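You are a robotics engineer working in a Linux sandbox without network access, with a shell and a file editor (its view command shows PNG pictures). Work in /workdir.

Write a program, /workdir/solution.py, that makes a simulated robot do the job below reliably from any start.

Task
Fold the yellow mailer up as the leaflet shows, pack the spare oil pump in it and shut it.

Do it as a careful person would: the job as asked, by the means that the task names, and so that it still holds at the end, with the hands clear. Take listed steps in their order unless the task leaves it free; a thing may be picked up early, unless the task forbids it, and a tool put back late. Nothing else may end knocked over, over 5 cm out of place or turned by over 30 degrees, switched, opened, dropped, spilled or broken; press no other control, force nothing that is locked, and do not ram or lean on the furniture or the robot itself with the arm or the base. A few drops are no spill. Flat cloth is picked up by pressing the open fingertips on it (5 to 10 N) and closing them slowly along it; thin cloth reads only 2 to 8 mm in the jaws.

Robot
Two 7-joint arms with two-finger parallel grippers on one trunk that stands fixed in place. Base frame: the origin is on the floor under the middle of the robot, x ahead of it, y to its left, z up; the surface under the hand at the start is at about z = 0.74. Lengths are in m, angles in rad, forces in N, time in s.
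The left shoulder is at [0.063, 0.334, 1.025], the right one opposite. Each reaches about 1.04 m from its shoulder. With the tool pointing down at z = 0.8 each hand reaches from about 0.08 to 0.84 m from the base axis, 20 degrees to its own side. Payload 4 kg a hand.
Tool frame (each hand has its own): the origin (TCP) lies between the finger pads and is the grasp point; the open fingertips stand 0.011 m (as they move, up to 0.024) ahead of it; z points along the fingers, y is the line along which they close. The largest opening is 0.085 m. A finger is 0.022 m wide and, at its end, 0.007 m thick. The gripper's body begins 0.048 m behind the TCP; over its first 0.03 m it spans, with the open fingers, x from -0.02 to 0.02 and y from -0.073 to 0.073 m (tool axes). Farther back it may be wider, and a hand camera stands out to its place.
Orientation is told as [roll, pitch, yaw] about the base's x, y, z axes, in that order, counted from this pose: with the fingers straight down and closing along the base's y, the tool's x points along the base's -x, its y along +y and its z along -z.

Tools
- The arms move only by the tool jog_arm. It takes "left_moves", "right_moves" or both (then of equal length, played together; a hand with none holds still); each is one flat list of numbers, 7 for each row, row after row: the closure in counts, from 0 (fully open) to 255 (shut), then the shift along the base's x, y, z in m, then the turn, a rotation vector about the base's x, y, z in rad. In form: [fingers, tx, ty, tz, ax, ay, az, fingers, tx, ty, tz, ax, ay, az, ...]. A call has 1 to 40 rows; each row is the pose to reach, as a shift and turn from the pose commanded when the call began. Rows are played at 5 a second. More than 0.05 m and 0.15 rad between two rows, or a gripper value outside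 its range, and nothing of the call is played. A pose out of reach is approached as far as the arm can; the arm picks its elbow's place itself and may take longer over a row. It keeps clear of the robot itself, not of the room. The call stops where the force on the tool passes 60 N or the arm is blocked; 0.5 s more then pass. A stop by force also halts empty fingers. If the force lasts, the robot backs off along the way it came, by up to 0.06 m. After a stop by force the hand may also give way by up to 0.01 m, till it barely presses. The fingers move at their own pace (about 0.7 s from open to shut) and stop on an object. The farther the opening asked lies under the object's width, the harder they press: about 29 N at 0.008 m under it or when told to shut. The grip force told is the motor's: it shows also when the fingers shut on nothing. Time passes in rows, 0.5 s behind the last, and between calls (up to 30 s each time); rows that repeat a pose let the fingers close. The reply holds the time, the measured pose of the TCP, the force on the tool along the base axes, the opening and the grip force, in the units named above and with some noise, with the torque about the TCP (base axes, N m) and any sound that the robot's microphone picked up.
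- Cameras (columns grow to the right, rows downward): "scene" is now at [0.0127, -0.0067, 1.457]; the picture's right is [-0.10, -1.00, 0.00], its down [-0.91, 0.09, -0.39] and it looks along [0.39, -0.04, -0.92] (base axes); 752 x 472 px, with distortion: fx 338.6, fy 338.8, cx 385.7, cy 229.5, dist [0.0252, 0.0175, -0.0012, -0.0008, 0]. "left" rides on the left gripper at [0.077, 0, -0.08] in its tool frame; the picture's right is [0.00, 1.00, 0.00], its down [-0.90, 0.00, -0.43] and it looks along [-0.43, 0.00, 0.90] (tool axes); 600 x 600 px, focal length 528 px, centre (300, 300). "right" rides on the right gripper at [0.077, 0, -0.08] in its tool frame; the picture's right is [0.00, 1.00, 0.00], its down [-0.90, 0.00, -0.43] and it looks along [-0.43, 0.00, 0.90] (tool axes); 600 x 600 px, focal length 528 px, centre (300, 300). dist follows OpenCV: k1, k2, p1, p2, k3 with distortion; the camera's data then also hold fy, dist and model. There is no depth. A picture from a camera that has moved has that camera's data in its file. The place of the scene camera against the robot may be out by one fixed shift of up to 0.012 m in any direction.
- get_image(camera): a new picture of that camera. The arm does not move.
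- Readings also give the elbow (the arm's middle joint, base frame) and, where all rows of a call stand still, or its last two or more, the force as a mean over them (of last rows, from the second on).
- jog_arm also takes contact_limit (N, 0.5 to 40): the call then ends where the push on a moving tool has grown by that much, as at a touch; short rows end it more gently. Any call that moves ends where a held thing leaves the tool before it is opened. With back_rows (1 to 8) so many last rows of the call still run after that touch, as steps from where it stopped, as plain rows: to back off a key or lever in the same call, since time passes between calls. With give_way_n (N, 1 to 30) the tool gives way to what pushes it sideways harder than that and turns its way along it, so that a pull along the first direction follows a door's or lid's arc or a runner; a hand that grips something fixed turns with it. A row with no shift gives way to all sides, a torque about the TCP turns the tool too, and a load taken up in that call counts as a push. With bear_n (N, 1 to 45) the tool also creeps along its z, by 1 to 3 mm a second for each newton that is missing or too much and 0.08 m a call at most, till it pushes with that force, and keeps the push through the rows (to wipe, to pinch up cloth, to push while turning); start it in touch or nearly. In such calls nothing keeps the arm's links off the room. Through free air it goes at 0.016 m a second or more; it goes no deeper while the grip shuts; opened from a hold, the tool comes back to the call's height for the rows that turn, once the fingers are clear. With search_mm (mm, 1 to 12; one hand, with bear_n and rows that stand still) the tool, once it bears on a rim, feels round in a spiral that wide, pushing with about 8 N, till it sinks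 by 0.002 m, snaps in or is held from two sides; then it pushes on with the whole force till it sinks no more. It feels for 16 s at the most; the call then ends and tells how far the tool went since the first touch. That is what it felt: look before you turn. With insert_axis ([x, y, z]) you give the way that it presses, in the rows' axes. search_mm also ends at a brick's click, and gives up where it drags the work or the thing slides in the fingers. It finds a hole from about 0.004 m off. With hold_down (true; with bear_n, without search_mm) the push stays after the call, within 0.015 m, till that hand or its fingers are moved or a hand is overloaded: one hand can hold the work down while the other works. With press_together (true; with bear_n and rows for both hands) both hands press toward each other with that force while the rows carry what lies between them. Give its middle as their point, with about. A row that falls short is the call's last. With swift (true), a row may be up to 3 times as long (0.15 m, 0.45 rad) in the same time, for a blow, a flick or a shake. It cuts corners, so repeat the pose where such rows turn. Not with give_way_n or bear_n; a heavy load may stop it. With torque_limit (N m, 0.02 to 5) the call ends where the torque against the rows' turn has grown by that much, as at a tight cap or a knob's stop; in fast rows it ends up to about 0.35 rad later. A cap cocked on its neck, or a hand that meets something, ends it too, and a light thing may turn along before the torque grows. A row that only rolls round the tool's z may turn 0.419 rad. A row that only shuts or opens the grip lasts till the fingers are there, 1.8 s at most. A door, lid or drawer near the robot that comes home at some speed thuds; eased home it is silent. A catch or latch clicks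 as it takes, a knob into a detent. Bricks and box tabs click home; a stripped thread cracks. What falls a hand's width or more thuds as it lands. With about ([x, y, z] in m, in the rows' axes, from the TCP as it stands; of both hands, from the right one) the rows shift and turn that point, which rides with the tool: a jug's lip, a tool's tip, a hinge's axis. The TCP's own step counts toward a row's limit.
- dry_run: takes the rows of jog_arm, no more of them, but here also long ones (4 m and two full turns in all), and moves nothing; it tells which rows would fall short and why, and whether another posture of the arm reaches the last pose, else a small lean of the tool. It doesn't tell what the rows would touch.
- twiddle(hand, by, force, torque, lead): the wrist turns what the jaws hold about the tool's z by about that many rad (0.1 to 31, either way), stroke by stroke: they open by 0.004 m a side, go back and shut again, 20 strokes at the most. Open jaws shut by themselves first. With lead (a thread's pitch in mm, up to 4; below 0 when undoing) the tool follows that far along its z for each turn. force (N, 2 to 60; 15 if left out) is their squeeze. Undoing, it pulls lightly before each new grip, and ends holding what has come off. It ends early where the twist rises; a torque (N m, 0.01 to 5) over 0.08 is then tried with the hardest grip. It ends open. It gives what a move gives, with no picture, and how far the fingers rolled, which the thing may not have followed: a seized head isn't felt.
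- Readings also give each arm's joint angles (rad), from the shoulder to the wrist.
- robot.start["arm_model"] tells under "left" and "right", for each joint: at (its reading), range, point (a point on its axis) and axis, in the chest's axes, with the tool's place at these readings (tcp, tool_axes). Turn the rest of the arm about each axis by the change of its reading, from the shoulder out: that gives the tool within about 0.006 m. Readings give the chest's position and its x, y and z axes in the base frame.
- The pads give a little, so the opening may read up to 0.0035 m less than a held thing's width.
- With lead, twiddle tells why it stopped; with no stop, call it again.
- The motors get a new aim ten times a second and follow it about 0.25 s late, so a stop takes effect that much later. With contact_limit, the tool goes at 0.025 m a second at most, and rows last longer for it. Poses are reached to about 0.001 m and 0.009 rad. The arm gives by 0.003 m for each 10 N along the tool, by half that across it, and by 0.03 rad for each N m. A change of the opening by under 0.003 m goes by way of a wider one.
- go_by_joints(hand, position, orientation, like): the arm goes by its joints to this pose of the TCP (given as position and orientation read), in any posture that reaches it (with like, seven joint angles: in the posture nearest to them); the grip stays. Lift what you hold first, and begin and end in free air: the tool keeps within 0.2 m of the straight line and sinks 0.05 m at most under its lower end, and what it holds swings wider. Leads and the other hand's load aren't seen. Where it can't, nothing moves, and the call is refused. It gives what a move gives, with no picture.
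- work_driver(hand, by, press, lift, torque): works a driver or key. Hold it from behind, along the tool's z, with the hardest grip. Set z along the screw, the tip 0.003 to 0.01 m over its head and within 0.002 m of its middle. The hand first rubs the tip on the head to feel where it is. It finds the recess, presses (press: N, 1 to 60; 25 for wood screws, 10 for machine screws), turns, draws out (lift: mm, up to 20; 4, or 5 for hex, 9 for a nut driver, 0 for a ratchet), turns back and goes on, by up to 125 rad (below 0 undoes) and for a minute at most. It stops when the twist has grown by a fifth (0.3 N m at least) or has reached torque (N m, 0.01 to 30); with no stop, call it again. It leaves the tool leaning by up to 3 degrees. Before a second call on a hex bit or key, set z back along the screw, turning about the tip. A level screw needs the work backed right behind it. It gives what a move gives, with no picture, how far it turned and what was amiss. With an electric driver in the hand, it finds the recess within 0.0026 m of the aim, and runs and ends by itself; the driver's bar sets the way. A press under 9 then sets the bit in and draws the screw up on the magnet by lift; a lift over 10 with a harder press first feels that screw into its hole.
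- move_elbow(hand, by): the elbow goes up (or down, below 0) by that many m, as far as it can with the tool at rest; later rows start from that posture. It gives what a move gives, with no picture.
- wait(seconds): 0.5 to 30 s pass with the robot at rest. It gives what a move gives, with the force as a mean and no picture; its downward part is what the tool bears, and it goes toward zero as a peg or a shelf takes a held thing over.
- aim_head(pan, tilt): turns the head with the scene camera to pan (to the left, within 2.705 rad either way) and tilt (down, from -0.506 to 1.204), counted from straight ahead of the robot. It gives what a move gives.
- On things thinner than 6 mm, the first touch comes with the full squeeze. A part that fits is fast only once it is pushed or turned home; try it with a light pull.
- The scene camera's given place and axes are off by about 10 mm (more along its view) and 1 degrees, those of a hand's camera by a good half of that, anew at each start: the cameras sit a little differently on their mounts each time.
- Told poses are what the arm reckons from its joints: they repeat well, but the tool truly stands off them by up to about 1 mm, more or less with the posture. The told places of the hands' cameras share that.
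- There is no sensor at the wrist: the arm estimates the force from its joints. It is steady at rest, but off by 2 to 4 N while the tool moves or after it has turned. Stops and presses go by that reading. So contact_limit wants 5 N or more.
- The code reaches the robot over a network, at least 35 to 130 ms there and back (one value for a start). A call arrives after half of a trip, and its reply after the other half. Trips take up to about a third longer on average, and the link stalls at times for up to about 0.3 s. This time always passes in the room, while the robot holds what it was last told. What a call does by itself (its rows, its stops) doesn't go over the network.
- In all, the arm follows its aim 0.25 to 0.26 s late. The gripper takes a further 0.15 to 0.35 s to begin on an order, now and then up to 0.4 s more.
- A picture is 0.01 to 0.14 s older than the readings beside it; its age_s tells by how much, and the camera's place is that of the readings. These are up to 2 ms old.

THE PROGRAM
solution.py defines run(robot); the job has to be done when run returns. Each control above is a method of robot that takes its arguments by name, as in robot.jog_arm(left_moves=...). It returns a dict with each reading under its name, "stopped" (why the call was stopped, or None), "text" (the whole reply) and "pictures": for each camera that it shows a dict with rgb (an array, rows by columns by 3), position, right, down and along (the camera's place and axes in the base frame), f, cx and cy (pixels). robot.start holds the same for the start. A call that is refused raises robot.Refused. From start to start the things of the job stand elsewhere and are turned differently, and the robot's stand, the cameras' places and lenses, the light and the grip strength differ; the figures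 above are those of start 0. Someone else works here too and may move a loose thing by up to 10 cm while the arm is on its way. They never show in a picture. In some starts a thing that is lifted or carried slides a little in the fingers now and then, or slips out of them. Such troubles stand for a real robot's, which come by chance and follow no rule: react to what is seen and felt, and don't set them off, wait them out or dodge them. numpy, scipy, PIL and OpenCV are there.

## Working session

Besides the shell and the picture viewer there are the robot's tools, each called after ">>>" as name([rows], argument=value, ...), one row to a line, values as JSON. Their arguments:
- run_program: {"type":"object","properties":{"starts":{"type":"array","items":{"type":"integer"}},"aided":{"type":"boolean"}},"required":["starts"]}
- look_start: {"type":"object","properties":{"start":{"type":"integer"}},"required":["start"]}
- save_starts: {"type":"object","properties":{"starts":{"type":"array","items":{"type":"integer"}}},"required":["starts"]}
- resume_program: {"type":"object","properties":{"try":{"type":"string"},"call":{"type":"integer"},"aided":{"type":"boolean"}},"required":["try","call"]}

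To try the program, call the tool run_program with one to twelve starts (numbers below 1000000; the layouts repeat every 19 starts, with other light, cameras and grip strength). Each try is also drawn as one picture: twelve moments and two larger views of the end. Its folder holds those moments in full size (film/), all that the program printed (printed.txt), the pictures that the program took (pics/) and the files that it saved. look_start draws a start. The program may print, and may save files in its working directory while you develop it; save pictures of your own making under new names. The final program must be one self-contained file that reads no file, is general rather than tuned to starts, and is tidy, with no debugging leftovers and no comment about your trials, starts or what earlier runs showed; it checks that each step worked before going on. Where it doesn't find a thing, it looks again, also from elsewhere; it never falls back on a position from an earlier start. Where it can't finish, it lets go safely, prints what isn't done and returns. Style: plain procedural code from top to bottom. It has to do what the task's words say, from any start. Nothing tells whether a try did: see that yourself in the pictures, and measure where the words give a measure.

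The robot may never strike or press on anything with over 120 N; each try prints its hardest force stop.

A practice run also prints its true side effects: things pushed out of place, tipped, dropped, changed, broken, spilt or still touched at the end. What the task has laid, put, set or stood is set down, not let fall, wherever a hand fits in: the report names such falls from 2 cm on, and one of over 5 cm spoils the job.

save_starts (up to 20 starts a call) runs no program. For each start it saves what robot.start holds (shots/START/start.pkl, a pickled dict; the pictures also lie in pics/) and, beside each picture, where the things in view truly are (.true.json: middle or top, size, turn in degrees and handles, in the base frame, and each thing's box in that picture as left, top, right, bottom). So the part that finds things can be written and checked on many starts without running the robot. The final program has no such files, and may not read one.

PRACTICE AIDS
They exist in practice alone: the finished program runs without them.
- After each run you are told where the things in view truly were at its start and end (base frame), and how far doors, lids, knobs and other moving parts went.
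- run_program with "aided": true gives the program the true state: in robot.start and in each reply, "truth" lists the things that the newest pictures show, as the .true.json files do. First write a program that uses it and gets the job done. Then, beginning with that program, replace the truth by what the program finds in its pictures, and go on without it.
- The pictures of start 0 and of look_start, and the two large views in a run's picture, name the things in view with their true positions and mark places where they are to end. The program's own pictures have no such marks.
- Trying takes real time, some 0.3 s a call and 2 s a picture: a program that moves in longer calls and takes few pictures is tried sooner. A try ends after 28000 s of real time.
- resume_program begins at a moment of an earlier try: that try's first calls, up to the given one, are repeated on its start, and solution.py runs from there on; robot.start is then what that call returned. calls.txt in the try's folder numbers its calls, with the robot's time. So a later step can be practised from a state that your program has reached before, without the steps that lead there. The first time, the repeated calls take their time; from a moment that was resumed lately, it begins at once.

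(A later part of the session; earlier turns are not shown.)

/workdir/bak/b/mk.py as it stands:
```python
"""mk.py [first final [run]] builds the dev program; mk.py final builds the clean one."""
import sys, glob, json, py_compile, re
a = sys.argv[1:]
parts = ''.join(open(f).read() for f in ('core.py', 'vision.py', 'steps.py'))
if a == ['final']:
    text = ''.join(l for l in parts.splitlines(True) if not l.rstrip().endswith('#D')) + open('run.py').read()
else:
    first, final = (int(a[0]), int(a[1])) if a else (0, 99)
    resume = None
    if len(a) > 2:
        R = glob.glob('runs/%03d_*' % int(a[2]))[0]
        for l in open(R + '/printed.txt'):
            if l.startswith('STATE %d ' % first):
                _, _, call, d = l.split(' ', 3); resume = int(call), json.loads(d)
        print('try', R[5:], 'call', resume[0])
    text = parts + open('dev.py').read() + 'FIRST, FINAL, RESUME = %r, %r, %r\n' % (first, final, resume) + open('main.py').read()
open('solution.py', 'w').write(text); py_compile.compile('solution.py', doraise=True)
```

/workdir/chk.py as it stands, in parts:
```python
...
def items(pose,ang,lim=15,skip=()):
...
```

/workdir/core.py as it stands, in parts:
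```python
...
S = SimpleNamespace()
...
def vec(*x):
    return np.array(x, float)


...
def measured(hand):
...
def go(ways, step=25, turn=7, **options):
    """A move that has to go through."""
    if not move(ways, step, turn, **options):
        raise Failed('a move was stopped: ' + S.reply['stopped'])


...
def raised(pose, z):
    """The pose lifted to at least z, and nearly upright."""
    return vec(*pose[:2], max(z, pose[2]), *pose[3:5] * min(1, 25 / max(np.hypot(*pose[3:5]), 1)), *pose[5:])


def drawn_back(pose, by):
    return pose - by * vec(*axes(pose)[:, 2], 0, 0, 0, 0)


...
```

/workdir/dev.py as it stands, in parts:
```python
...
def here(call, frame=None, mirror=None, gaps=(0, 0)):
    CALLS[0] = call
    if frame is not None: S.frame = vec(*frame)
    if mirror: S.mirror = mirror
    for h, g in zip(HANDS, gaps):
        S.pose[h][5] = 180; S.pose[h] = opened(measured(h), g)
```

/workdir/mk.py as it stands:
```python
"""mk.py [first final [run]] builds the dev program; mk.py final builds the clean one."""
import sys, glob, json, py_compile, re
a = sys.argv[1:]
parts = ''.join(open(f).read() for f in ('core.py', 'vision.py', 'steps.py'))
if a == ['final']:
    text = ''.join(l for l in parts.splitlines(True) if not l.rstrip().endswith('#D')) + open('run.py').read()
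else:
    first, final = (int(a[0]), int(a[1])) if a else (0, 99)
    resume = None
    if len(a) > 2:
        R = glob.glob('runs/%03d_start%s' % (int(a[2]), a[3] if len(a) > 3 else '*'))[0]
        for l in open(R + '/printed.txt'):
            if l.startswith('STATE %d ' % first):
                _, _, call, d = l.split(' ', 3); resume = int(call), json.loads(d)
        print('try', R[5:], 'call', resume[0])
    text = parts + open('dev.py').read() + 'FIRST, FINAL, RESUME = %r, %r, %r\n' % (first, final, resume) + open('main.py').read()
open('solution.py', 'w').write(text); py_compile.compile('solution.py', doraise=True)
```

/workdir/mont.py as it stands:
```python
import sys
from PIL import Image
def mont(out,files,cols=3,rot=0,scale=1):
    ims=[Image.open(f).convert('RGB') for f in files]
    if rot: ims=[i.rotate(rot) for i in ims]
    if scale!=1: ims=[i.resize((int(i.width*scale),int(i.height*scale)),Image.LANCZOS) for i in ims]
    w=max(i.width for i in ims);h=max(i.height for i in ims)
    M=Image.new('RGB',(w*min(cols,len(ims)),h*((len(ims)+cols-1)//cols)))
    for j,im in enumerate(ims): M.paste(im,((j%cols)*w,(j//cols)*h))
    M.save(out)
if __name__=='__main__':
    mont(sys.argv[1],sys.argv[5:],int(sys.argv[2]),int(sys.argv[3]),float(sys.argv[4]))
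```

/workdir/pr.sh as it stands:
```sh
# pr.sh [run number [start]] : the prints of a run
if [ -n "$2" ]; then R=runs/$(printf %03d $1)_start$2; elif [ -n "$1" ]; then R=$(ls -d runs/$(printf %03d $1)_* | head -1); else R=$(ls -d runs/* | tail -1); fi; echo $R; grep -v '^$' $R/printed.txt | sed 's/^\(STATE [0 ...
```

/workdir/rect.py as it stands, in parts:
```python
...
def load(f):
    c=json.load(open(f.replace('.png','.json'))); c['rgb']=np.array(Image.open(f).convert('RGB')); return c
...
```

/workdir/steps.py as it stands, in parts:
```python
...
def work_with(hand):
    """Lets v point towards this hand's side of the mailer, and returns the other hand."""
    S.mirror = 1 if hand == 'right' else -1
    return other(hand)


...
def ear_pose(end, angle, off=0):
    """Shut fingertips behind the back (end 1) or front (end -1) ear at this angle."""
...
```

```bash
cd /workdir && sh pr.sh 47 9 | grep -v '^STATE\|File\|\^\|yield\|raise F\|^ fit' ; sh pr.sh 47 9 | grep '^ fit' | tail -12
```

```text
runs/047_start9
room 219.74334126708567 644.0969908772122 -464.3322058309855 [414.09699088 130. ]
== move the pump aside #10 t=33
pump [349. -89. 8.] [352. -79. 188.] ([353, -83, 757], 8.0, 0)
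 STOPPED #18 stopped in row 6 (right hand): the force on the tool changed by as much as was asked; the commanded pose now l
 down 0.5 #18 t=44 | d [7.9, 2.9, 0.1] | L [2, 1, -7] R [1, 0, -5] r gap 34.1 f 22
 end #22 t=51 | d [7.8, 2.8, 0.1] | L [3, -1, -6] R [-2, -1, -2]
== slide the blank #24 t=51
 end #35 t=72 rbe=1 | d [3.1, -0.2, 18.3] | L [2, 0, -7] R [0, 0, -2]
== fold the front wall #53 t=126
 flick #65 t=145 fw=50 row=1 | d [-0.7, 0.6, -0.5] | L [10, 6, 23] R [-11, 0, 5] r gap 54.8 f 7
 rest #66 t=147 fw=21 | d [-0.8, 0.5, -0.6] | L [4, 5, 24] R [0, -2, -1]
 157 #68 t=156 fw=144 lfe=-19 rfe=-19 | d [-0.8, 0.5, -0.6] | L [5, 4, 23] R [-11, -2, 9] r gap 54.8 f 5
 end #75 t=181 fw=88 lfe=-15 rfe=-15 | d [-0.6, 0.5, -0.8] | L [3, 1, -7] R [0, -2, -1]
folds {'front': 86}
== raise the back wall #76 t=181
 flick #89 t=203 tf=54 | d [2.7, 1.1, -0.5] | L [10, -2, -3] R [-8, 8, 29] l gap 53.7 f 5
 rest #90 t=206 tf=23 | d [2.7, 1.1, -0.5] | L [2, -1, -6] R [2, 7, 25]
 grip #93 t=213 tf=66 | d [2.7, 1.1, -0.5] | L [8, 0, -6] R [4, 7, 24] l gap 3.3 f 18
 pulled #100 t=235 bw=106 lid=4 tf=-6 | d [4.1, 0.9, 0.3] tilt 2 | L [8, -2, -20] R [1, 7, 29] l gap 3.3 f 17
 end #107 t=257 bw=56 lid=1 tf=14 | d [2.0, 0.4, -0.5] | L [2, 0, -7] R [1, -1, -2]
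folds {'back': 55}
== set the back wall #108 t=257
 159 #120 t=280 bw=141 lbe=-6 rbe=-6 riw=1 row=0 rwt=-1 | d [-0.6, -2.9, -0.6] | L [10, 5, 11] R [-9, -1, 31]
 end #127 t=304 bw=87 lbe=-13 rbe=-13 | d [-0.9, -3.1, -0.7] | L [1, 0, -6] R [1, 1, -1]
folds {'back': 86}
== fold the right ears #128 t=304
== turn the box #128 t=304
 end #139 t=330 bw=82 | d [0.3, 1.7, 0.0] | L [0, -1, -8] R [0, 1, -1]
 STOPPED #149 stopped in row 9 (right hand): the arm was blocked (upper arm on something outside); the commanded pose is now
 TEXT #149 [('the right upper arm leant on something, up to 34 N', ''), ('hardest press of base, trunk or arm so far', '33 N'), ('stops so far', 1)]
fold the right ears: a move was stopped: stopped in row 9 (right hand): the arm was blocked (upper arm on something outside); the commanded pose is now the measured one
 TEXT #150 [('hardest press of base, trunk or arm so far', '33 N'), ('stops so far', 1)]
 TEXT #151 [('hardest press of base, trunk or arm so far', '33 N'), ('stops so far', 1)]
 TEXT #152 [('hardest press of base, trunk or arm so far', '33 N'), ('stops so far', 1)]
 TEXT #153 [('hardest press of base, trunk or arm so far', '33 N'), ('stops so far', 1)]
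 TEXT #154 [('hardest press of base, trunk or arm so far', '33 N'), ('stops so far', 1)]
 TEXT #155 [('hardest press of base, trunk or arm so far', '33 N'), ('stops so far', 1)]
 TEXT #156 [('hardest press of base, trunk or arm so far', '33 N'), ('stops so far', 1)]
 TEXT #157 [('hardest press of base, trunk or arm so far', '33 N'), ('stops so far', 1)]
 TEXT #158 [('hardest press of base, trunk or arm so far', '33 N'), ('stops so far', 1)]
 end #158 t=361 | d [-1.2, 3.1, -0.2] | L [-1, -3, -6] R [-1, 1, -2]
folds {'right back ear': 0, 'right front ear': 0}
== fold the right ears #159 t=361
 TEXT #160 [('hardest press of base, trunk or arm so far', '33 N'), ('stops so far', 1)]
 TEXT #163 [('hardest press of base, trunk or arm so far', '33 N'), ('stops so far', 1)]
 TEXT #164 [('hardest press of base, trunk or arm so far', '33 N'), ('stops so far', 1)]
 TEXT #165 [('hardest press of base, trunk or arm so far', '33 N'), ('stops so far', 1)]
 STOPPED #168 stopped in row 9 (right hand): the arm was blocked (upper arm on something outside); the commanded pose is now
 TEXT #168 [('the right upper arm leant on something, up to 114 N', ''), ('hardest press of base, trunk or arm so far', '112 N'), ('stops so far', 2)]
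fold the right ears: a move was stopped: stopped in row 9 (right hand): the arm was blocked (upper arm on something outside); the commanded pose is now the measured one
 TEXT #169 [('the right upper arm leant on something, up to 25 N', ''), ('hardest press of base, trunk or arm so far', '112 N'), ('stops so far', 2)]
 TEXT #170 [('the right upper arm leant on something, up to 6 N', ''), ('hardest press of base, trunk or arm so far', '112 N'), ('stops so far', 2)]
 TEXT #171 [('the right upper arm leant on something, up to 7 N', ''), ('hardest press of base, trunk or arm so far', '112 N'), ('stops so far', 2)]
 TEXT #172 [('the right upper arm leant on something, up to 6 N', ''), ('hardest press of base, trunk or arm so far', '112 N'), ('stops so far', 2)]
 TEXT #173 [('the right upper arm leant on something, up to 8 N', ''), ('hardest press of base, trunk or arm so far', '112 N'), ('stops so far', 2)]
 TEXT #174 [('hardest press of base, trunk or arm so far', '112 N'), ('stops so far', 2)]
 TEXT #175 [('hardest press of base, trunk or arm so far', '112 N'), ('stops so far', 2)]
 TEXT #176 [('hardest press of base, trunk or arm so far', '112 N'), ('stops so far', 2)]
 TEXT #177 [('hardest press of base, trunk or arm so far', '112 N'), ('stops so far', 2)]
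 end #177 t=392 | d [-0.4, 2.4, -0.3] | L [-2, -1, -7] R [-2, 0, -3]
folds {'right back ear': 0, 'right front ear': 0}
== fold the right ears #178 t=392
 TEXT #179 [('hardest press of base, trunk or arm so far', '112 N'), ('stops so far', 2)]
 TEXT #182 [('hardest press of base, trunk or arm so far', '112 N'), ('stops so far', 2)]
 TEXT #183 [('hardest press of base, trunk or arm so far', '112 N'), ('stops so far', 2)]
 TEXT #184 [('hardest press of base, trunk or arm so far', '112 N'), ('stops so far', 2)]
 STOPPED #187 stopped in row 9 (right hand): the arm was blocked (upper arm on something outside); the commanded pose is now
 TEXT #187 [('the right upper arm leant on something, up to 47 N', ''), ('hardest press of base, trunk or arm so far', '112 N'), ('stops so far', 3)]
fold the right ears: a move was stopped: stopped in row 9 (right hand): the arm was blocked (upper arm on something outside); the commanded pose is now the measured one
 TEXT #188 [('the right upper arm leant on something, up to 7 N', ''), ('hardest press of base, trunk or arm so far', '112 N'), ('stops so far', 3)]
 TEXT #189 [('the right upper arm leant on something, up to 7 N', ''), ('hardest press of base, trunk or arm so far', '112 N'), ('stops so far', 3)]
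 TEXT #190 [('the right upper arm leant on something, up to 8 N', ''), ('hardest press of base, trunk or arm so far', '112 N'), ('stops so far', 3)]
 TEXT #191 [('the right upper arm leant on something, up to 7 N', ''), ('hardest press of base, trunk or arm so far', '112 N'), ('stops so far', 3)]
 TEXT #192 [('the right upper arm leant on something, up to 15 N', ''), ('hardest press of base, trunk or arm so far', '112 N'), ('stops so far', 3)]
 TEXT #193 [('hardest press of base, trunk or arm so far', '112 N'), ('stops so far', 3)]
 TEXT #194 [('hardest press of base, trunk or arm so far', '112 N'), ('stops so far', 3)]
 TEXT #195 [('hardest press of base, trunk or arm so far', '112 N'), ('stops so far', 3)]
 TEXT #196 [('hardest press of base, trunk or arm so far', '112 N'), ('stops so far', 3)]
 end #196 t=422 | d [-1.0, 2.2, -0.2] | L [-2, -2, -7] R [0, 1, -1]
folds {'right back ear': 0, 'right front ear': 0}
Traceback (most recent call last):
<run_path>.Failed: "fold the right ears" did not work
 J [-0.007, 0.176, 0.159, 1.717, -0.03, 1.25, 0.169] [0.428, 0.222, 0.113, 1.66, -0.023, 1.264, -0.309] elbows [0.135, 0.336, 1.4387] [0.147, -0.296, 1.4348]
 exc #197 t=422 | d [-0.1, -0.4, -0.3] | L [-2, -2, -7] R [0, 1, -1]
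 fit #128 s q=0.86 [411.8 145.1 54.7] err [-0.1, -0.0, -0.7]
 fit #131 sr q=0.66 [412.6 145.6 54.9] err [-0.9, 0.5, -0.8]
 fit #140 s q=0.79 [413.9 128.5 180.4] err [-0.1, 0.5, -0.4]
 fit #143 sl q=0.70 [414.8 129.2 180.5] err [1.0, 0.9, -0.5]
 fit #148 sr q=0.75 [413.7 131. 180.4] err [-0.4, 2.7, -0.4]
 fit #159 s q=0.77 [414.8 128.1 180.4] err [-0.2, 0.1, -0.2]
 fit #162 sl q=0.69 [415.4 129.2 180.5] err [0.8, 1.2, -0.3]
 fit #167 sr q=0.75 [414.5 130.4 180.3] err [-0.3, 2.4, -0.3]
 fit #178 s q=0.78 [415.4 127.7 180.3] err [0.4, -0.3, -0.3]
 fit #181 sl q=0.71 [416.1 128.8 180.4] err [1.0, 0.9, -0.4]
 fit #186 sr q=0.75 [415. 130.2 180.2] err [-0.1, 2.4, -0.2]
 fit #197 s q=0.78 [415.9 127.6 180.3] err [-0.1, -0.4, -0.3]
```

```bash
cd /workdir && ls runs/047_start9/film; python3 -c "
from PIL import Image
im=Image.open('runs/047_start9/film.png'); print(im.size); im.resize((1300,int(im.height*1300/im.width))).save('v/a.png')"; for s in 15 16; do sh pr.sh 47 $s | grep -v '^STATE\|File\|\^\|yield\|raise F\|^ fit' | cut -c1-150; done
```

```text
00_0s.png
01_33s.png
02_51s.png
03_79s.png
04_126s.png
05_166s.png
06_226s.png
07_290s.png
08_343s.png
09_364s.png
10_395s.png
11_422s.png
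(1280, 1000)
runs/047_start15
room 278.5739327450456 727.2971759126975 -415.84805298070427 [450. 130.]
== move the pump aside #10 t=31
pump [406. -58. 71.] [402. -60. 252.] ([402, -50, 757], 71.0, 0)
 STOPPED #18 stopped in row 6 (right hand): the force on the tool changed by as much as was asked; the commanded pose now l
 down 0.2 #18 t=45 | d [-8.8, -1.2, -0.1] | L [0, 4, -2] R [0, -1, -3] r gap 34.0 f 45
 end #22 t=52 | d [-8.5, -1.2, -0.2] | L [1, 4, -2] R [1, -2, 2]
== slide the blank #24 t=52
 end #35 t=81 | d [-47.9, -52.4, 68.2] | L [0, 5, 0] R [0, -2, 1]
== slide the blank #36 t=81
 end #47 t=106 | d [-11.2, -6.0, 41.2] | L [6, 1, -1] R [-2, -1, 1]
== fold the front wall #65 t=159
 flick #77 t=177 rbe=1 | d [1.4, -1.2, 0.4] | L [12, 1, 28] R [-2, 0, 2]
 rest #78 t=180 | d [1.3, -1.3, 0.4] | L [7, 2, 28] R [-1, 1, 1]
 157 #80 t=189 | d [1.5, -1.6, 0.4] | L [5, 1, 28] R [-2, 1, 0]
 end #87 t=215 | d [1.5, -1.6, 0.4] | L [4, -2, -1] R [-1, -1, 1]
folds {'front': 10}
== fold the front wall #88 t=215
 flick #100 t=232 fw=47 | d [1.2, -1.8, 0.4] | L [11, 3, 30] R [-12, 1, 3] r gap 52.8 f 5
 rest #101 t=235 fw=19 | d [1.2, -1.8, 0.4] | L [6, 3, 30] R [0, 0, 2]
 157 #103 t=244 fw=143 lfe=-17 rfe=-17 | d [1.3, -1.9, 0.3] | L [6, 2, 29] R [-13, 2, 10] r gap 53.2 f 4
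 end #110 t=269 fw=87 lfe=-13 rfe=-13 | d [1.5, -2.2, 0.4] | L [4, -1, -2] R [-3, 0, 2]
folds {'front': 86}
== raise the back wall #111 t=269
 flick #124 t=294 | d [6.2, -2.4, 0.6] | L [6, -3, 1] R [-7, 5, 21]
 rest #125 t=296 | d [6.2, -2.4, 0.6] | L [4, -2, 0] R [3, 1, 17]
 grip #128 t=304 | d [6.2, -2.4, 0.6] | L [6, -2, 1] R [4, 3, 18]
raise the back wall: the fingers missed the tuck flap
 end #137 t=327 | d [6.2, -2.3, 0.5] | L [5, -1, 0] R [-2, 0, 2]
folds {'back': 0}
== raise the back wall #138 t=327
 flick #151 t=350 | d [5.9, -2.3, 0.6] | L [6, -3, 1] R [-7, 1, 24]
 rest #152 t=352 | d [5.9, -2.3, 0.6] | L [4, -2, 0] R [0, 1, 21]
 grip #155 t=360 | d [5.9, -2.3, 0.6] | L [5, -3, 0] R [3, 1, 21]
raise the back wall: the fingers missed the tuck flap
 end #164 t=383 | d [5.2, -2.6, 0.7] | L [4, -3, -2] R [-2, -1, 0]
folds {'back': 0}
== raise the back wall #165 t=383
 flick #178 t=406 | d [5.5, -2.1, 0.5] | L [5, -2, 0] R [-8, -2, 23]
 rest #179 t=408 | d [5.7, -2.0, 0.6] | L [5, -2, 0] R [3, 1, 20]
 grip #182 t=416 | d [5.7, -2.0, 0.6] | L [4, -2, 0] R [1, 1, 20]
raise the back wall: the fingers missed the tuck flap
 end #191 t=441 | d [4.5, -1.9, 0.6] | L [3, -2, -1] R [-2, -2, 1]
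folds {'back': 0}
Traceback (most recent call last):
<run_path>.Failed: "raise the back wall" did not work
 J [-0.059, 0.178, 0.093, 1.71, -0.016, 1.253, 0.159] [0.417, 0.22, 0.099, 1.66, -0.019, 1.265, -0.312] elbows [0.134, 0.34, 1.4391] [0.1459, -0.2981,
 exc #192 t=441 | d [-1.1, -0.4, 0.1] | L [3, -2, -1] R [-2, -2, 1]
runs/047_start16
room 319.46897787504554 794.4286510028741 -357.0385720170027 [450. 130.]
== move the pump aside #10 t=30
pump [639. -65. -10.] [623. -60. 349.] ([628, -62, 757], 169.0, 0)
 STOPPED #18 stopped in row 6 (right hand): the force on the tool changed by as much as was asked; the commanded pose now l
 down 0.2 #18 t=44 | d [-2.3, 0.5, 0.1] | L [0, -1, -2] R [1, 0, -3] r gap 34.1 f 35
 end #22 t=52 | d [-2.3, 0.5, 0.1] | L [0, 0, -2] R [0, 0, -1]
== slide the blank #24 t=52
 end #37 t=83 | d [101.5, 142.2, -72.5] | L [1, 0, -2] R [0, 0, -1]
== slide the blank #38 t=83
 end #49 t=110 lbe=1 llw=1 rbe=1 rlw=1 | d [3.7, 21.0, -49.8] | L [1, 0, -2] R [1, 0, -1]
== slide the blank #50 t=110
 end #60 t=131 | d [-1.6, -2.1, -20.2] | L [0, 0, -2] R [0, 0, -1]
== slide the blank #61 t=131
 end #72 t=153 | d [3.0, 10.2, -7.6] | L [0, 1, -2] R [2, 0, -1]
== fold the front wall #90 t=206
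 flick #102 t=223 | d [-0.6, 0.5, 0.0] | L [8, 10, 30] R [-1, 1, -1]
 rest #103 t=225 | d [-0.5, 0.4, 0.0] | L [4, 9, 29] R [0, 1, 0]
 157 #105 t=234 | d [-0.5, 0.4, 0.1] | L [2, 7, 30] R [-1, 1, 0]
 end #112 t=260 | d [-0.4, 0.2, 0.0] | L [1, 0, -2] R [1, 0, 0]
folds {'front': 5}
== fold the front wall #113 t=260
 flick #125 t=277 | d [-0.7, 0.3, -0.1] | L [9, 9, 31] R [-2, 0, -1]
 rest #126 t=279 | d [-0.7, 0.3, -0.1] | L [3, 9, 31] R [0, 1, -1]
 157 #128 t=288 | d [-0.7, -0.0, -0.1] | L [3, 7, 30] R [-2, 1, 0]
 end #135 t=314 | d [-0.7, -0.2, -0.0] | L [0, 0, -1] R [-1, 1, -1]
folds {'front': 5}
== fold the front wall #136 t=314
 flick #148 t=332 | d [-0.4, 0.2, 0.2] | L [8, 10, 28] R [0, 0, -2]
 rest #149 t=334 | d [-0.4, 0.2, 0.2] | L [1, 8, 26] R [1, 0, 0]
 157 #151 t=343 | d [-0.6, -0.1, 0.2] | L [2, 6, 27] R [-1, 1, 0]
 end #158 t=368 | d [-0.6, -0.1, 0.1] | L [1, 0, -2] R [0, 0, 0]
folds {'front': 5}
Traceback (most recent call last):
<run_path>.Failed: "fold the front wall" did not work
 J [-0.038, 0.175, 0.119, 1.712, -0.021, 1.257, 0.164] [0.438, 0.216, 0.129, 1.658, -0.028, 1.267, -0.309] elbows [0.1331, 0.3379, 1.439] [0.1452, -0.
 exc #159 t=368 | d [-0.7, 0.5, -0.0] | L [1, 0, -2] R [0, 0, 0]
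```

View /workdir/v/a.png

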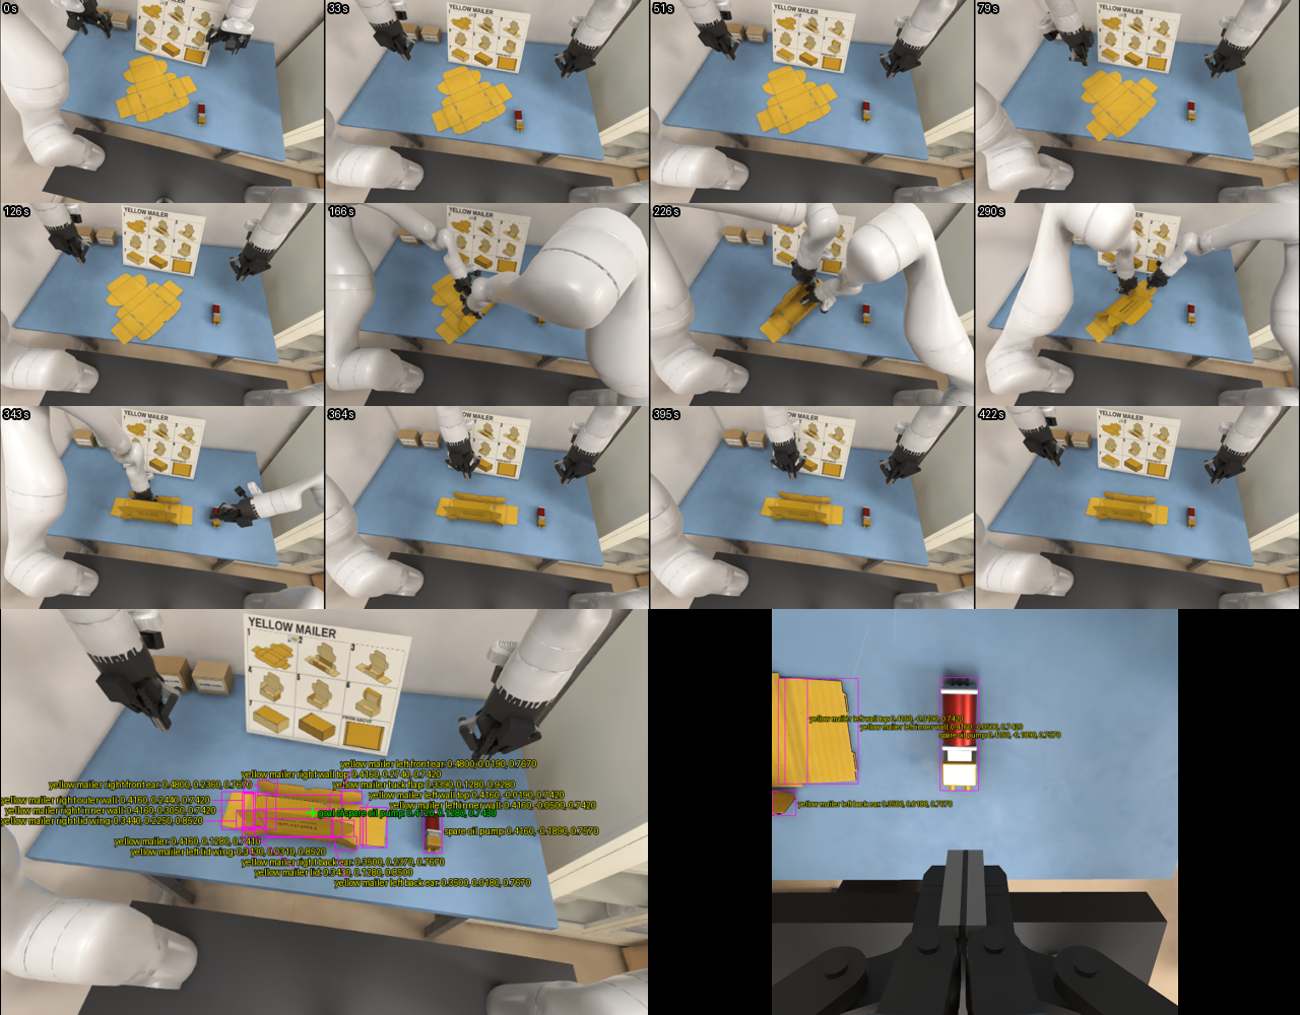

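```bash
cd /workdir && for s in 4 9 15 16; do grep 'fit #.*lllrrrs' runs/047_start$s/printed.txt | cut -c1-150;  grep 'STATE 5' runs/047_start$s/printed.txt | cut -c1-330; done; grep 'STATE 5' runs/042_start0/printed.txt | cut -c1-330; python3 - <<'E'
import pickle,json
d=pickle.load(open('shots/9/start.pkl','rb'))
print(json.dumps(d['arm_model']['right'])[:1800])
print({k:v for k,v in d.items() if 'right' in k})
E
```

```text
   fit #53 lllrrrs q=0.87 [493.5 126.6  61.8] err [0.5, -0.6, 0.2] doubt [0.1 0.  0.1] z 739.2 cpu 1.3
STATE 5 53 {"frame": [493.516, 126.624, 61.754], "mounts": [-8.943, 9.778, -19.077, -0.723, -0.269, -0.141, 4.85, 1.802, -9.51, 0.12, 0.244, 0.337, -0.516, -7.938, -6.676, 0.424, -0.089, 0.375], "table": 739.226, "spot": [471.914, 130.0], "behind": 842.812, "right_end": -350.125, "mirror": 1, "angles": {}, "pose": {"left": [430.
   fit #53 lllrrrs q=0.89 [406.  140.8  54.7] err [0.1, 0.1, -0.5] doubt [0.1 0.  0.1] z 740.0 cpu 1.5
STATE 5 53 {"frame": [406.0, 140.818, 54.699], "mounts": [-1.666, -7.579, -5.606, -1.11, -0.683, -0.723, 3.294, -3.145, -0.537, -0.575, -0.25, 0.462, -0.762, 2.681, 3.261, 0.284, -0.6, 0.027], "table": 740.046, "spot": [414.097, 130.0], "behind": 644.097, "right_end": -464.332, "mirror": 1, "angles": {}, "pose": {"left": [430.0,
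   fit #65 lllrrrs q=0.89 [432.4 131.5  52.9] err [-0.0, -0.8, 0.2] doubt [0.1 0.1 0.1] z 741.2 cpu 1.6
STATE 5 65 {"frame": [432.404, 131.509, 52.881], "mounts": [5.739, 4.436, -31.282, 1.522, -0.208, -1.119, 0.434, -2.007, -1.247, -0.661, 0.99, -0.335, 1.739, -2.404, -3.459, -0.207, 0.795, -0.008], "table": 741.206, "spot": [450.0, 130.0], "behind": 727.297, "right_end": -415.848, "mirror": 1, "angles": {}, "pose": {"left": [430
   fit #90 lllrrrs q=0.87 [462.1 129.   63.2] err [-0.4, 0.2, -0.2] doubt [0.1 0.  0.1] z 742.3 cpu 1.2
STATE 5 90 {"frame": [462.138, 129.009, 63.185], "mounts": [6.792, 8.513, 0.274, 0.577, -0.686, -0.757, 4.234, -7.398, 8.55, 0.16, -0.032, 0.199, 1.534, -3.319, -8.476, 0.265, 0.284, -0.024], "table": 742.282, "spot": [450.0, 130.0], "behind": 794.429, "right_end": -357.039, "mirror": 1, "angles": {}, "pose": {"left": [430.0, 38
STATE 5 52 {"frame": [445.292, 139.049, 53.922], "mounts": [2.75, 2.917, -3.682, 0.353, -0.643, -1.177, 0.007, 1.894, -10.188, 0.058, -0.284, 0.042, 2.811, -2.953, -4.217, 0.289, -0.163, -0.074], "table": 740.32, "spot": [450.0, 130.0], "behind": 751.138, "right_end": -456.999, "mirror": 1, "angles": {}, "pose": {"left": [430.0,
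{"at": [0.185, 0.62919, -0.51889, 1.23971, 0.30439, 1.34844, 2.45533], "range": [[-3.05433, 3.05433], [-2.19911, 2.19911], [-3.05433, 3.05433], [0.03491, 2.53073], [-3.05433, 3.05433], [-2.04204, 2.04204], [-3.05433, 3.05433]], "point": [[0.06, -0.33, -0.1284], [0.061, -0.3353, 0.0], [0.1838, -0.3188, 0.1701], [0.302, -0.291, 0.3421], [0.4557, -0.1572, 0.298], [0.5355, -0.0915, 0.2746], [0.5354, -0.0914, 0.1072]], "axis": [[0.0, 0.0, 1.0], [-0.184, 0.9829, 0.0], [-0.5784, -0.1083, -0.8085], [-0.5539, 0.7797, 0.2918], [-0.7543, -0.6184, 0.2205], [-0.6341, 0.7733, -0.0006], [-0.0005, 0.0003, 1.0]], "slides": [false, false, false, false, false, false, false], "tcp": [0.5355, -0.0915, -0.0349], "tool_axes": [[-1.0, -0.0005, -0.0005], [-0.0005, 1.0, -0.0003], [0.0005, -0.0003, -1.0]]}
{'right_position': [0.5355, -0.0914, 0.9898], 'right_orientation': [0.0, 0.0, 0.0], 'right_wrist_force': [0.0, 0.0, 0.0], 'right_torque': [0.0, 0.0, 0.0], 'right_finger_gap': 0.0851, 'right_grip_force': 0.0, 'right_joint angles': [0.185, 0.628, -0.518, 1.239, 0.304, 1.349, 2.456], 'right_elbow': [0.3021, -0.2908, 1.3672]}
```

```bash
cd /workdir && python3 - <<'E'
from mont import mont
import glob
mont('v/a.png',[glob.glob(f'shots/{k}/pics/*scene.png')[0] for k in range(19)],5,0,0.42)
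E
```

```text
(no output)
```

View /workdir/v/a.png

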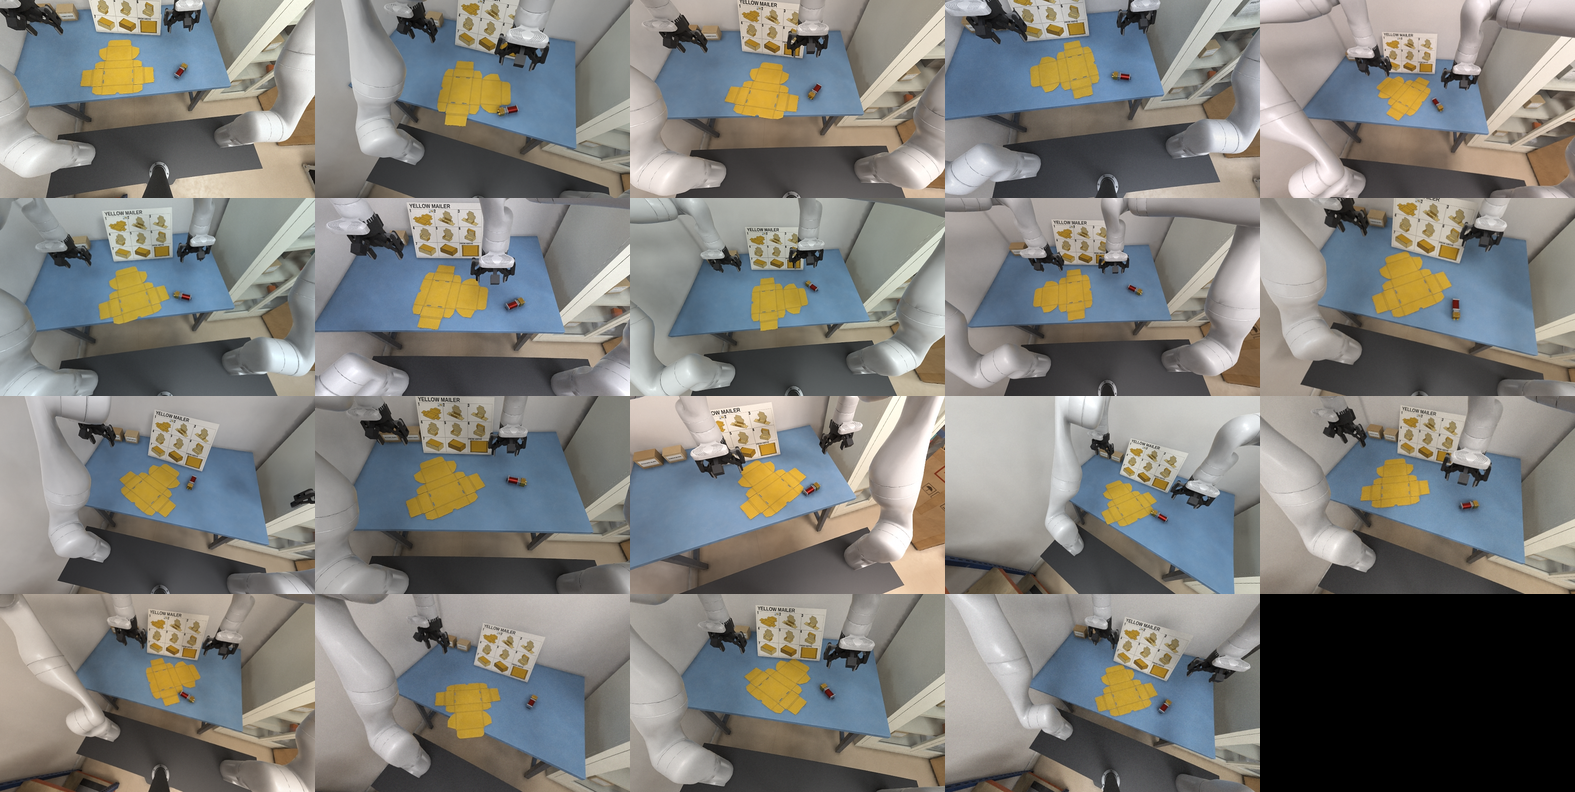

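```bash
cd /workdir && cat rect.py; python3 - <<'E'
import glob,numpy as np,cv2
from rect import load
from PIL import Image
def top(c,z,x0=1100,x1=-300,y0=1200,y1=-1200,st=4):
    X,Y=np.meshgrid(np.arange(x0,x1,-st),np.arange(y0,y1,-st),indexing='ij')
    P=np.stack([X,Y,np.full_like(X,z)],-1)/1000.-np.array(c['position'])
    L=P@np.array([c['right'],c['down'],c['along']]).T
    K=np.array([[c['f'],0,c['cx']-.5],[0,c.get('fy',c['f']),c['cy']-.5],[0,0,1]])
    uv=cv2.projectPoints(L.reshape(-1,3),np.zeros(3),np.zeros(3),K,np.array(c.get('dist',[0]*5),float))[0].reshape(*X.shape,2).astype(np.float32)
    uv[(L[...,2]<0.05)|(np.hypot(L[...,0],L[...,1])>1.8*L[...,2])]=-1
    im=cv2.remap(np.asarray(c['rgb']),uv[...,0],uv[...,1],cv2.INTER_LINEAR)
    for y in range(y0,y1,-100): cv2.line(im,((y0-y)//st,0),((y0-y)//st,8 if y%500 else 400),(255,0,0),1)
    for x in range(x0,x1,-100): cv2.line(im,(0,(x0-x)//st),(8 if x%500 else 600,(x0-x)//st),(255,0,0),1)
    return im
rows=[]
for k in (0,9,12):
    c=load(glob.glob(f'shots/{k}/pics/*scene.png')[0]); rows.append(np.hstack([top(c,0),top(c,740)]))
Image.fromarray(np.vstack(rows)).save('v/a.png')
E
```

```text
import json,numpy as np,cv2
from PIL import Image
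def load(f):
    c=json.load(open(f.replace('.png','.json'))); c['rgb']=np.array(Image.open(f).convert('RGB')); return c
def proj(c,P):
    d=P-np.array(c['position']); z=d@np.array(c['along'])
    x=d@np.array(c['right'])/z; y=d@np.array(c['down'])/z
    if 'dist' in c:
        k1,k2,p1,p2,k3=c['dist']; r=x*x+y*y; s=1+k1*r+k2*r*r+k3*r**3
        x,y=x*s+2*p1*x*y+p2*(r+2*x*x), y*s+p1*(r+2*y*y)+2*p2*x*y
    return np.stack([c['cx']+c['f']*x,c['cy']+c.get('fy',c['f'])*y],-1)
def rect(c,o,a,ur,vr,res,z=0.743):
    u=np.arange(ur[1],ur[0],-res); v=np.arange(vr[1],vr[0],-res)
    U,V=np.meshgrid(u,v,indexing='ij')
    P=np.stack([o[0]+U*np.cos(a)-V*np.sin(a),o[1]+U*np.sin(a)+V*np.cos(a),U*0+z],-1)
    q=proj(c,P).astype(np.float32)-0.5
    return cv2.remap(c['rgb'],q[...,0],q[...,1],cv2.INTER_CUBIC)
def grid(im,ur,vr,res,st=0.01):
    im=im.copy(); o=im.copy()
    for u in np.arange(np.ceil(ur[0]/st)*st,ur[1],st):
        y=int(round((ur[1]-u)/res)); cv2.line(o,(0,y),(im.shape[1],y),(0,0,0),1); cv2.putText(im,'%d'%round(u*1000),(0,y+4),0,0.4,(255,255,255));cv2.putText(o,'%d'%round(u*1000),(0,y+4),0,0.4,(255,255,255))
    for v in np.arange(np.ceil(vr[0]/st)*st,vr[1],st):
        x=int(round((vr[1]-v)/res)); cv2.line(o,(x,0),(x,im.shape[0]),(0,0,0),1); cv2.putText(im,'%d'%round(v*1000),(x-10,12),0,0.35,(255,255,255));cv2.putText(o,'%d'%round(v*1000),(x-10,12),0,0.35,(255,255,255))
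    return cv2.addWeighted(im,.75,o,.25,0)
```

View /workdir/v/a.png

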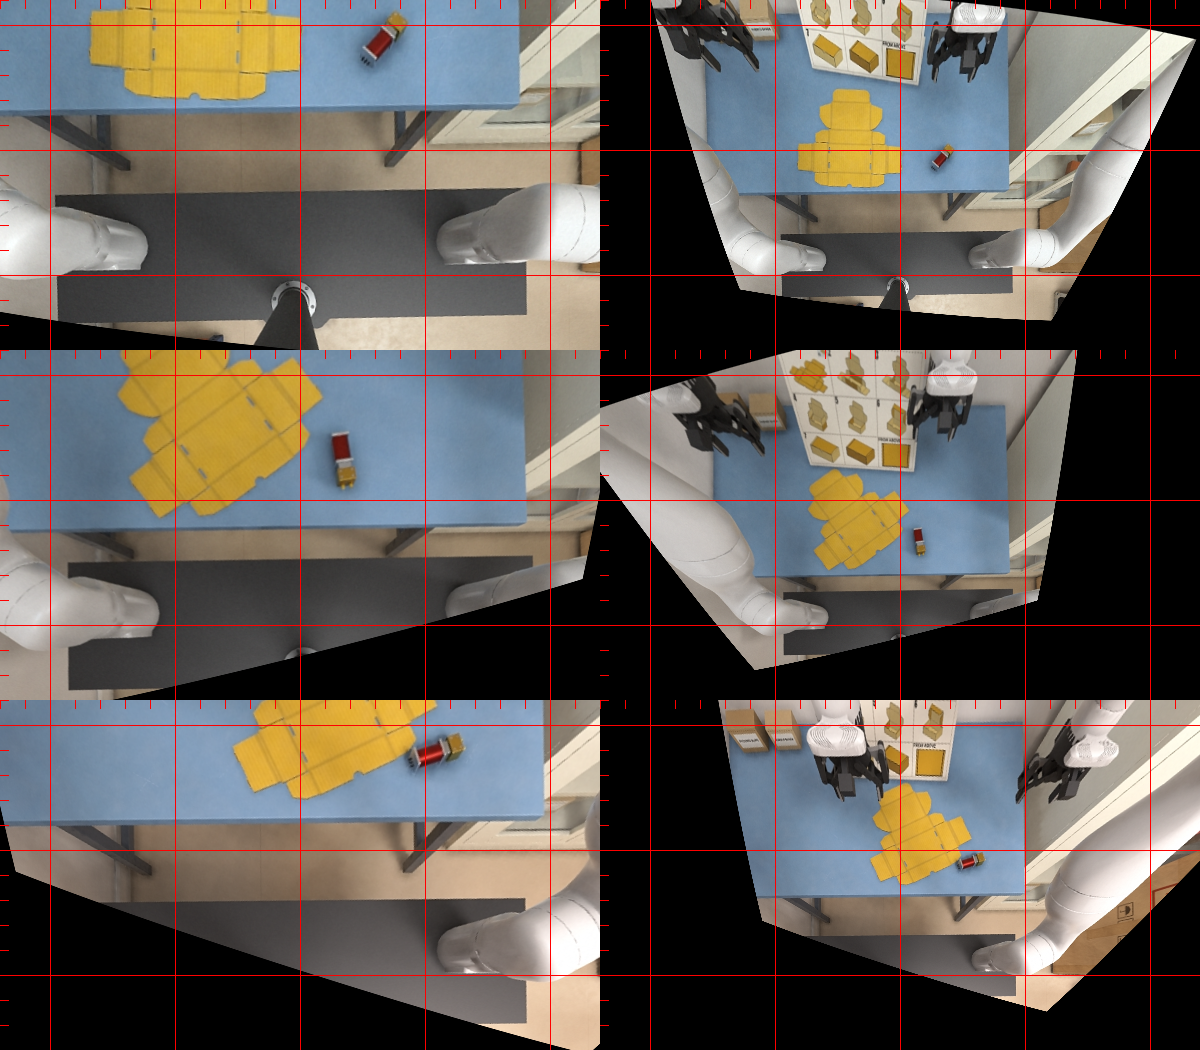

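```bash
cd /workdir && sed -n 139,150p runs/047_start9/calls.txt; cat > main.py <<'E'
def J(h): print('  ', np.round(measured(h)).astype(int), 'J', S.reply[h + '_joint angles'], 'E', np.round(1000 * vec(*S.reply[h + '_elbow'])).astype(int))
def exp():
    hand = 'right'; work_with(hand)
    here(146, (413.7, 131, 180.4), 1, (0, 0))
    J('left'); J(hand)
    start = ear_pose(1, -20, 8)
    way = [S.pose[hand], raised(S.pose[hand], 130), raised(drawn_back(start, 70), 130), drawn_back(start, 70)]
    for a, b in zip(way, way[1:]):
        for p in np.linspace(a, b, 4)[1:]:
            go({hand: p}, 40, 8); J(hand)
            if S.reply['right_elbow'][1] < -0.42 and S.reply['right_elbow'][0] > 0.28: return
def job():
    yield from [None] * 8
    yield exp
E
python3 mk.py 8 8 47 9
```

```text
139 330.4 s go_by_joints
140 330.4 s get_image
141 333.3 s go_by_joints
142 333.3 s get_image
143 333.4 s get_image
144 336.8 s jog_arm
145 338.5 s jog_arm
146 342.5 s go_by_joints
147 342.6 s get_image
148 342.7 s get_image
149 346.2 s jog_arm
150 347.3 s jog_arm
try 047_start9 call 128
```

>>> resume_program(try="047_start9", call=146, aided=true)

```text
start 9: the program ran to its end; ended at 354 s after 8 calls; force stops 0; side effects: spares mailer is still touched; picture: runs/048_start9/film.png
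truly, at the start (base frame, m): yellow mailer middle [0.408, 0.146, 0.741], turned -54.0 degrees; spare oil pump middle [0.353, -0.083, 0.757], turned 8.0 degrees; yellow mailer inside top [0.411, 0.149, 0.743], turned -54.0 degrees; yellow mailer right inner wall middle [0.512, 0.003, 0.741], turned to 0.0 degrees (shut 90.0, open 0.0); yellow mailer right wall top middle [0.495, 0.028, 0.741], turned to 0.0 degrees (shut 90.0, open 0.0); yellow mailer left lid wing middle [0.487, 0.324, 0.741], turned to 0.0 degrees (shut 90.0, open 0.0); yellow mailer right outer wall middle [0.476, 0.053, 0.741], turned to -0.0 degrees (shut 90.0, open 0.0); yellow mailer right front ear middle [0.406, 0.009, 0.741], turned to -0.0 degrees (shut 90.0, open 0.0); yellow mailer left back ear middle [0.41, 0.284, 0.741], turned to 0.0 degrees (shut 90.0, open 0.0); yellow mailer right back ear middle [0.54, 0.106, 0.741], turned to 0.0 degrees (shut 90.0, open 0.0); yellow mailer lid middle [0.543, 0.244, 0.741], turned to -0.0 degrees (shut 90.0, open 0.0); yellow mailer tuck flap middle [0.606, 0.291, 0.741], turned to -0.0 degrees (shut 90.0, open 0.0); yellow mailer back wall middle [0.476, 0.196, 0.741], turned to -0.0 degrees (shut 90.0, open 0.0); yellow mailer left inner wall middle [0.304, 0.29, 0.741], turned to 0.0 degrees (shut 90.0, open 0.0); yellow mailer left wall top middle [0.322, 0.265, 0.741], turned to 0.0 degrees (shut 90.0, open 0.0); yellow mailer left outer wall middle [0.34, 0.24, 0.741], turned to -0.0 degrees (shut 90.0, open 0.0)
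truly, at the end (base frame, m): yellow mailer middle [0.414, 0.13, 0.741], turned 90.0 degrees; spare oil pump middle [0.416, -0.189, 0.757], turned -1.0 degrees; yellow mailer inside top [0.41, 0.13, 0.743], turned 90.0 degrees; yellow mailer front wall middle [0.472, 0.13, 0.769], turned to 87.0 degrees (shut 90.0, open 0.0); yellow mailer back wall middle [0.354, 0.13, 0.769], turned to 81.8 degrees (shut 90.0, open 0.0); yellow mailer left lid wing middle [0.343, 0.033, 0.852], turned to 0.3 degrees (shut 90.0, open 0.0); yellow mailer right outer wall middle [0.414, 0.246, 0.742], turned to 0.1 degrees (shut 90.0, open 0.0); yellow mailer right front ear middle [0.479, 0.238, 0.767], turned to -17.2 degrees (shut 90.0, open 0.0); yellow mailer left back ear middle [0.348, 0.021, 0.767], turned to -12.6 degrees (shut 90.0, open 0.0); yellow mailer right back ear middle [0.349, 0.239, 0.767], turned to -12.6 degrees (shut 90.0, open 0.0); yellow mailer lid middle [0.343, 0.13, 0.85], turned to 0.9 degrees (shut 90.0, open 0.0); yellow mailer right wall top middle [0.414, 0.277, 0.742], turned to -0.8 degrees (shut 90.0, open 0.0); yellow mailer left inner wall middle [0.414, -0.047, 0.742], turned to -0.0 degrees (shut 90.0, open 0.0); yellow mailer left wall top middle [0.414, -0.017, 0.742], turned to -0.0 degrees (shut 90.0, open 0.0); yellow mailer right lid wing middle [0.343, 0.227, 0.852], turned to 0.6 degrees (shut 90.0, open 0.0); yellow mailer left outer wall middle [0.414, 0.014, 0.742], turned to 0.2 degrees (shut 90.0, open 0.0)
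truly, parts that move: yellow mailer right inner wall turns from 90 (shut) to 0 (open) degrees: 0 at the start, 0 to 0.9 on the way, 0.7 at the end; yellow mailer right wall top turns from 90 (shut) to 0 (open) degrees: 0 at the start, -0.9 to 0 on the way, -0.8 at the end; yellow mailer left lid wing turns from 90 (shut) to 0 (open) degrees: 0 at the start, 0 to 0.3 on the way, 0.3 at the end; yellow mailer right outer wall turns from 90 (shut) to 0 (open) degrees: -0 at the start, -0 to 0.9 on the way, 0.1 at the end; yellow mailer right front ear turns from 90 (shut) to 0 (open) degrees: -0 at the start, -36 to 0.1 on the way, -17.2 at the end; yellow mailer left back ear turns from 90 (shut) to 0 (open) degrees: 0 at the start, -27.9 to 0.4 on the way, -12.6 at the end; yellow mailer right back ear turns from 90 (shut) to 0 (open) degrees: 0 at the start, -27.9 to 1.2 on the way, -12.6 at the end; yellow mailer lid turns from 90 (shut) to 0 (open) degrees: -0 at the start, -0 to 4.3 on the way, 0.9 at the end
```

```bash
cd /workdir && sh pr.sh
```

```text
runs/048_start9
STATE 8 128
 [423 152 27 5 8 180 0] J [0.353, 0.688, 0.038, 1.969, -0.361, 0.559, -0.012] E [ 313 243 1350]
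 [ 327 -140 179 0 -45 181 0] J [-0.63, 0.422, -0.661, 2.354, -0.922, 0.689, 0.817] E [ 193 -435 1410]
 [ 326 -140 179 0 -39 181 0] J [-0.529, 0.33, -0.628, 2.332, -0.831, 0.674, 0.639] E [ 171 -403 1424]
 [ 327 -140 179 0 -32 181 0] J [-0.347, 0.25, -0.518, 2.297, -0.724, 0.677, 0.442] E [ 153 -370 1433]
 [ 326 -140 178 0 -25 181 0] J [-0.15, 0.201, -0.419, 2.258, -0.567, 0.674, 0.197] E [ 139 -348 1438]
 [ 326 -109 162 0 -25 181 0] J [-0.049, 0.262, -0.445, 2.258, -0.572, 0.562, 0.112] E [ 166 -341 1432]
 [326 -78 146 0 -25 181 0] J [0.052, 0.33, -0.457, 2.251, -0.578, 0.459, 0.04] E [ 194 -329 1424]
 [325 -47 130 0 -25 180 0] J [0.164, 0.396, -0.45, 2.236, -0.579, 0.367, -0.035] E [ 219 -310 1414]
 [325 -47 116 0 -31 180 0] J [-0.117, 0.539, -0.724, 2.306, -0.744, 0.201, 0.234] E [ 270 -362 1388]
 [325 -47 101 0 -39 180 0] J [-0.358, 0.792, -0.979, 2.367, -0.742, -0.01, 0.384] E [ 334 -441 1324]
STATE 9 154
DONE 354.4
```

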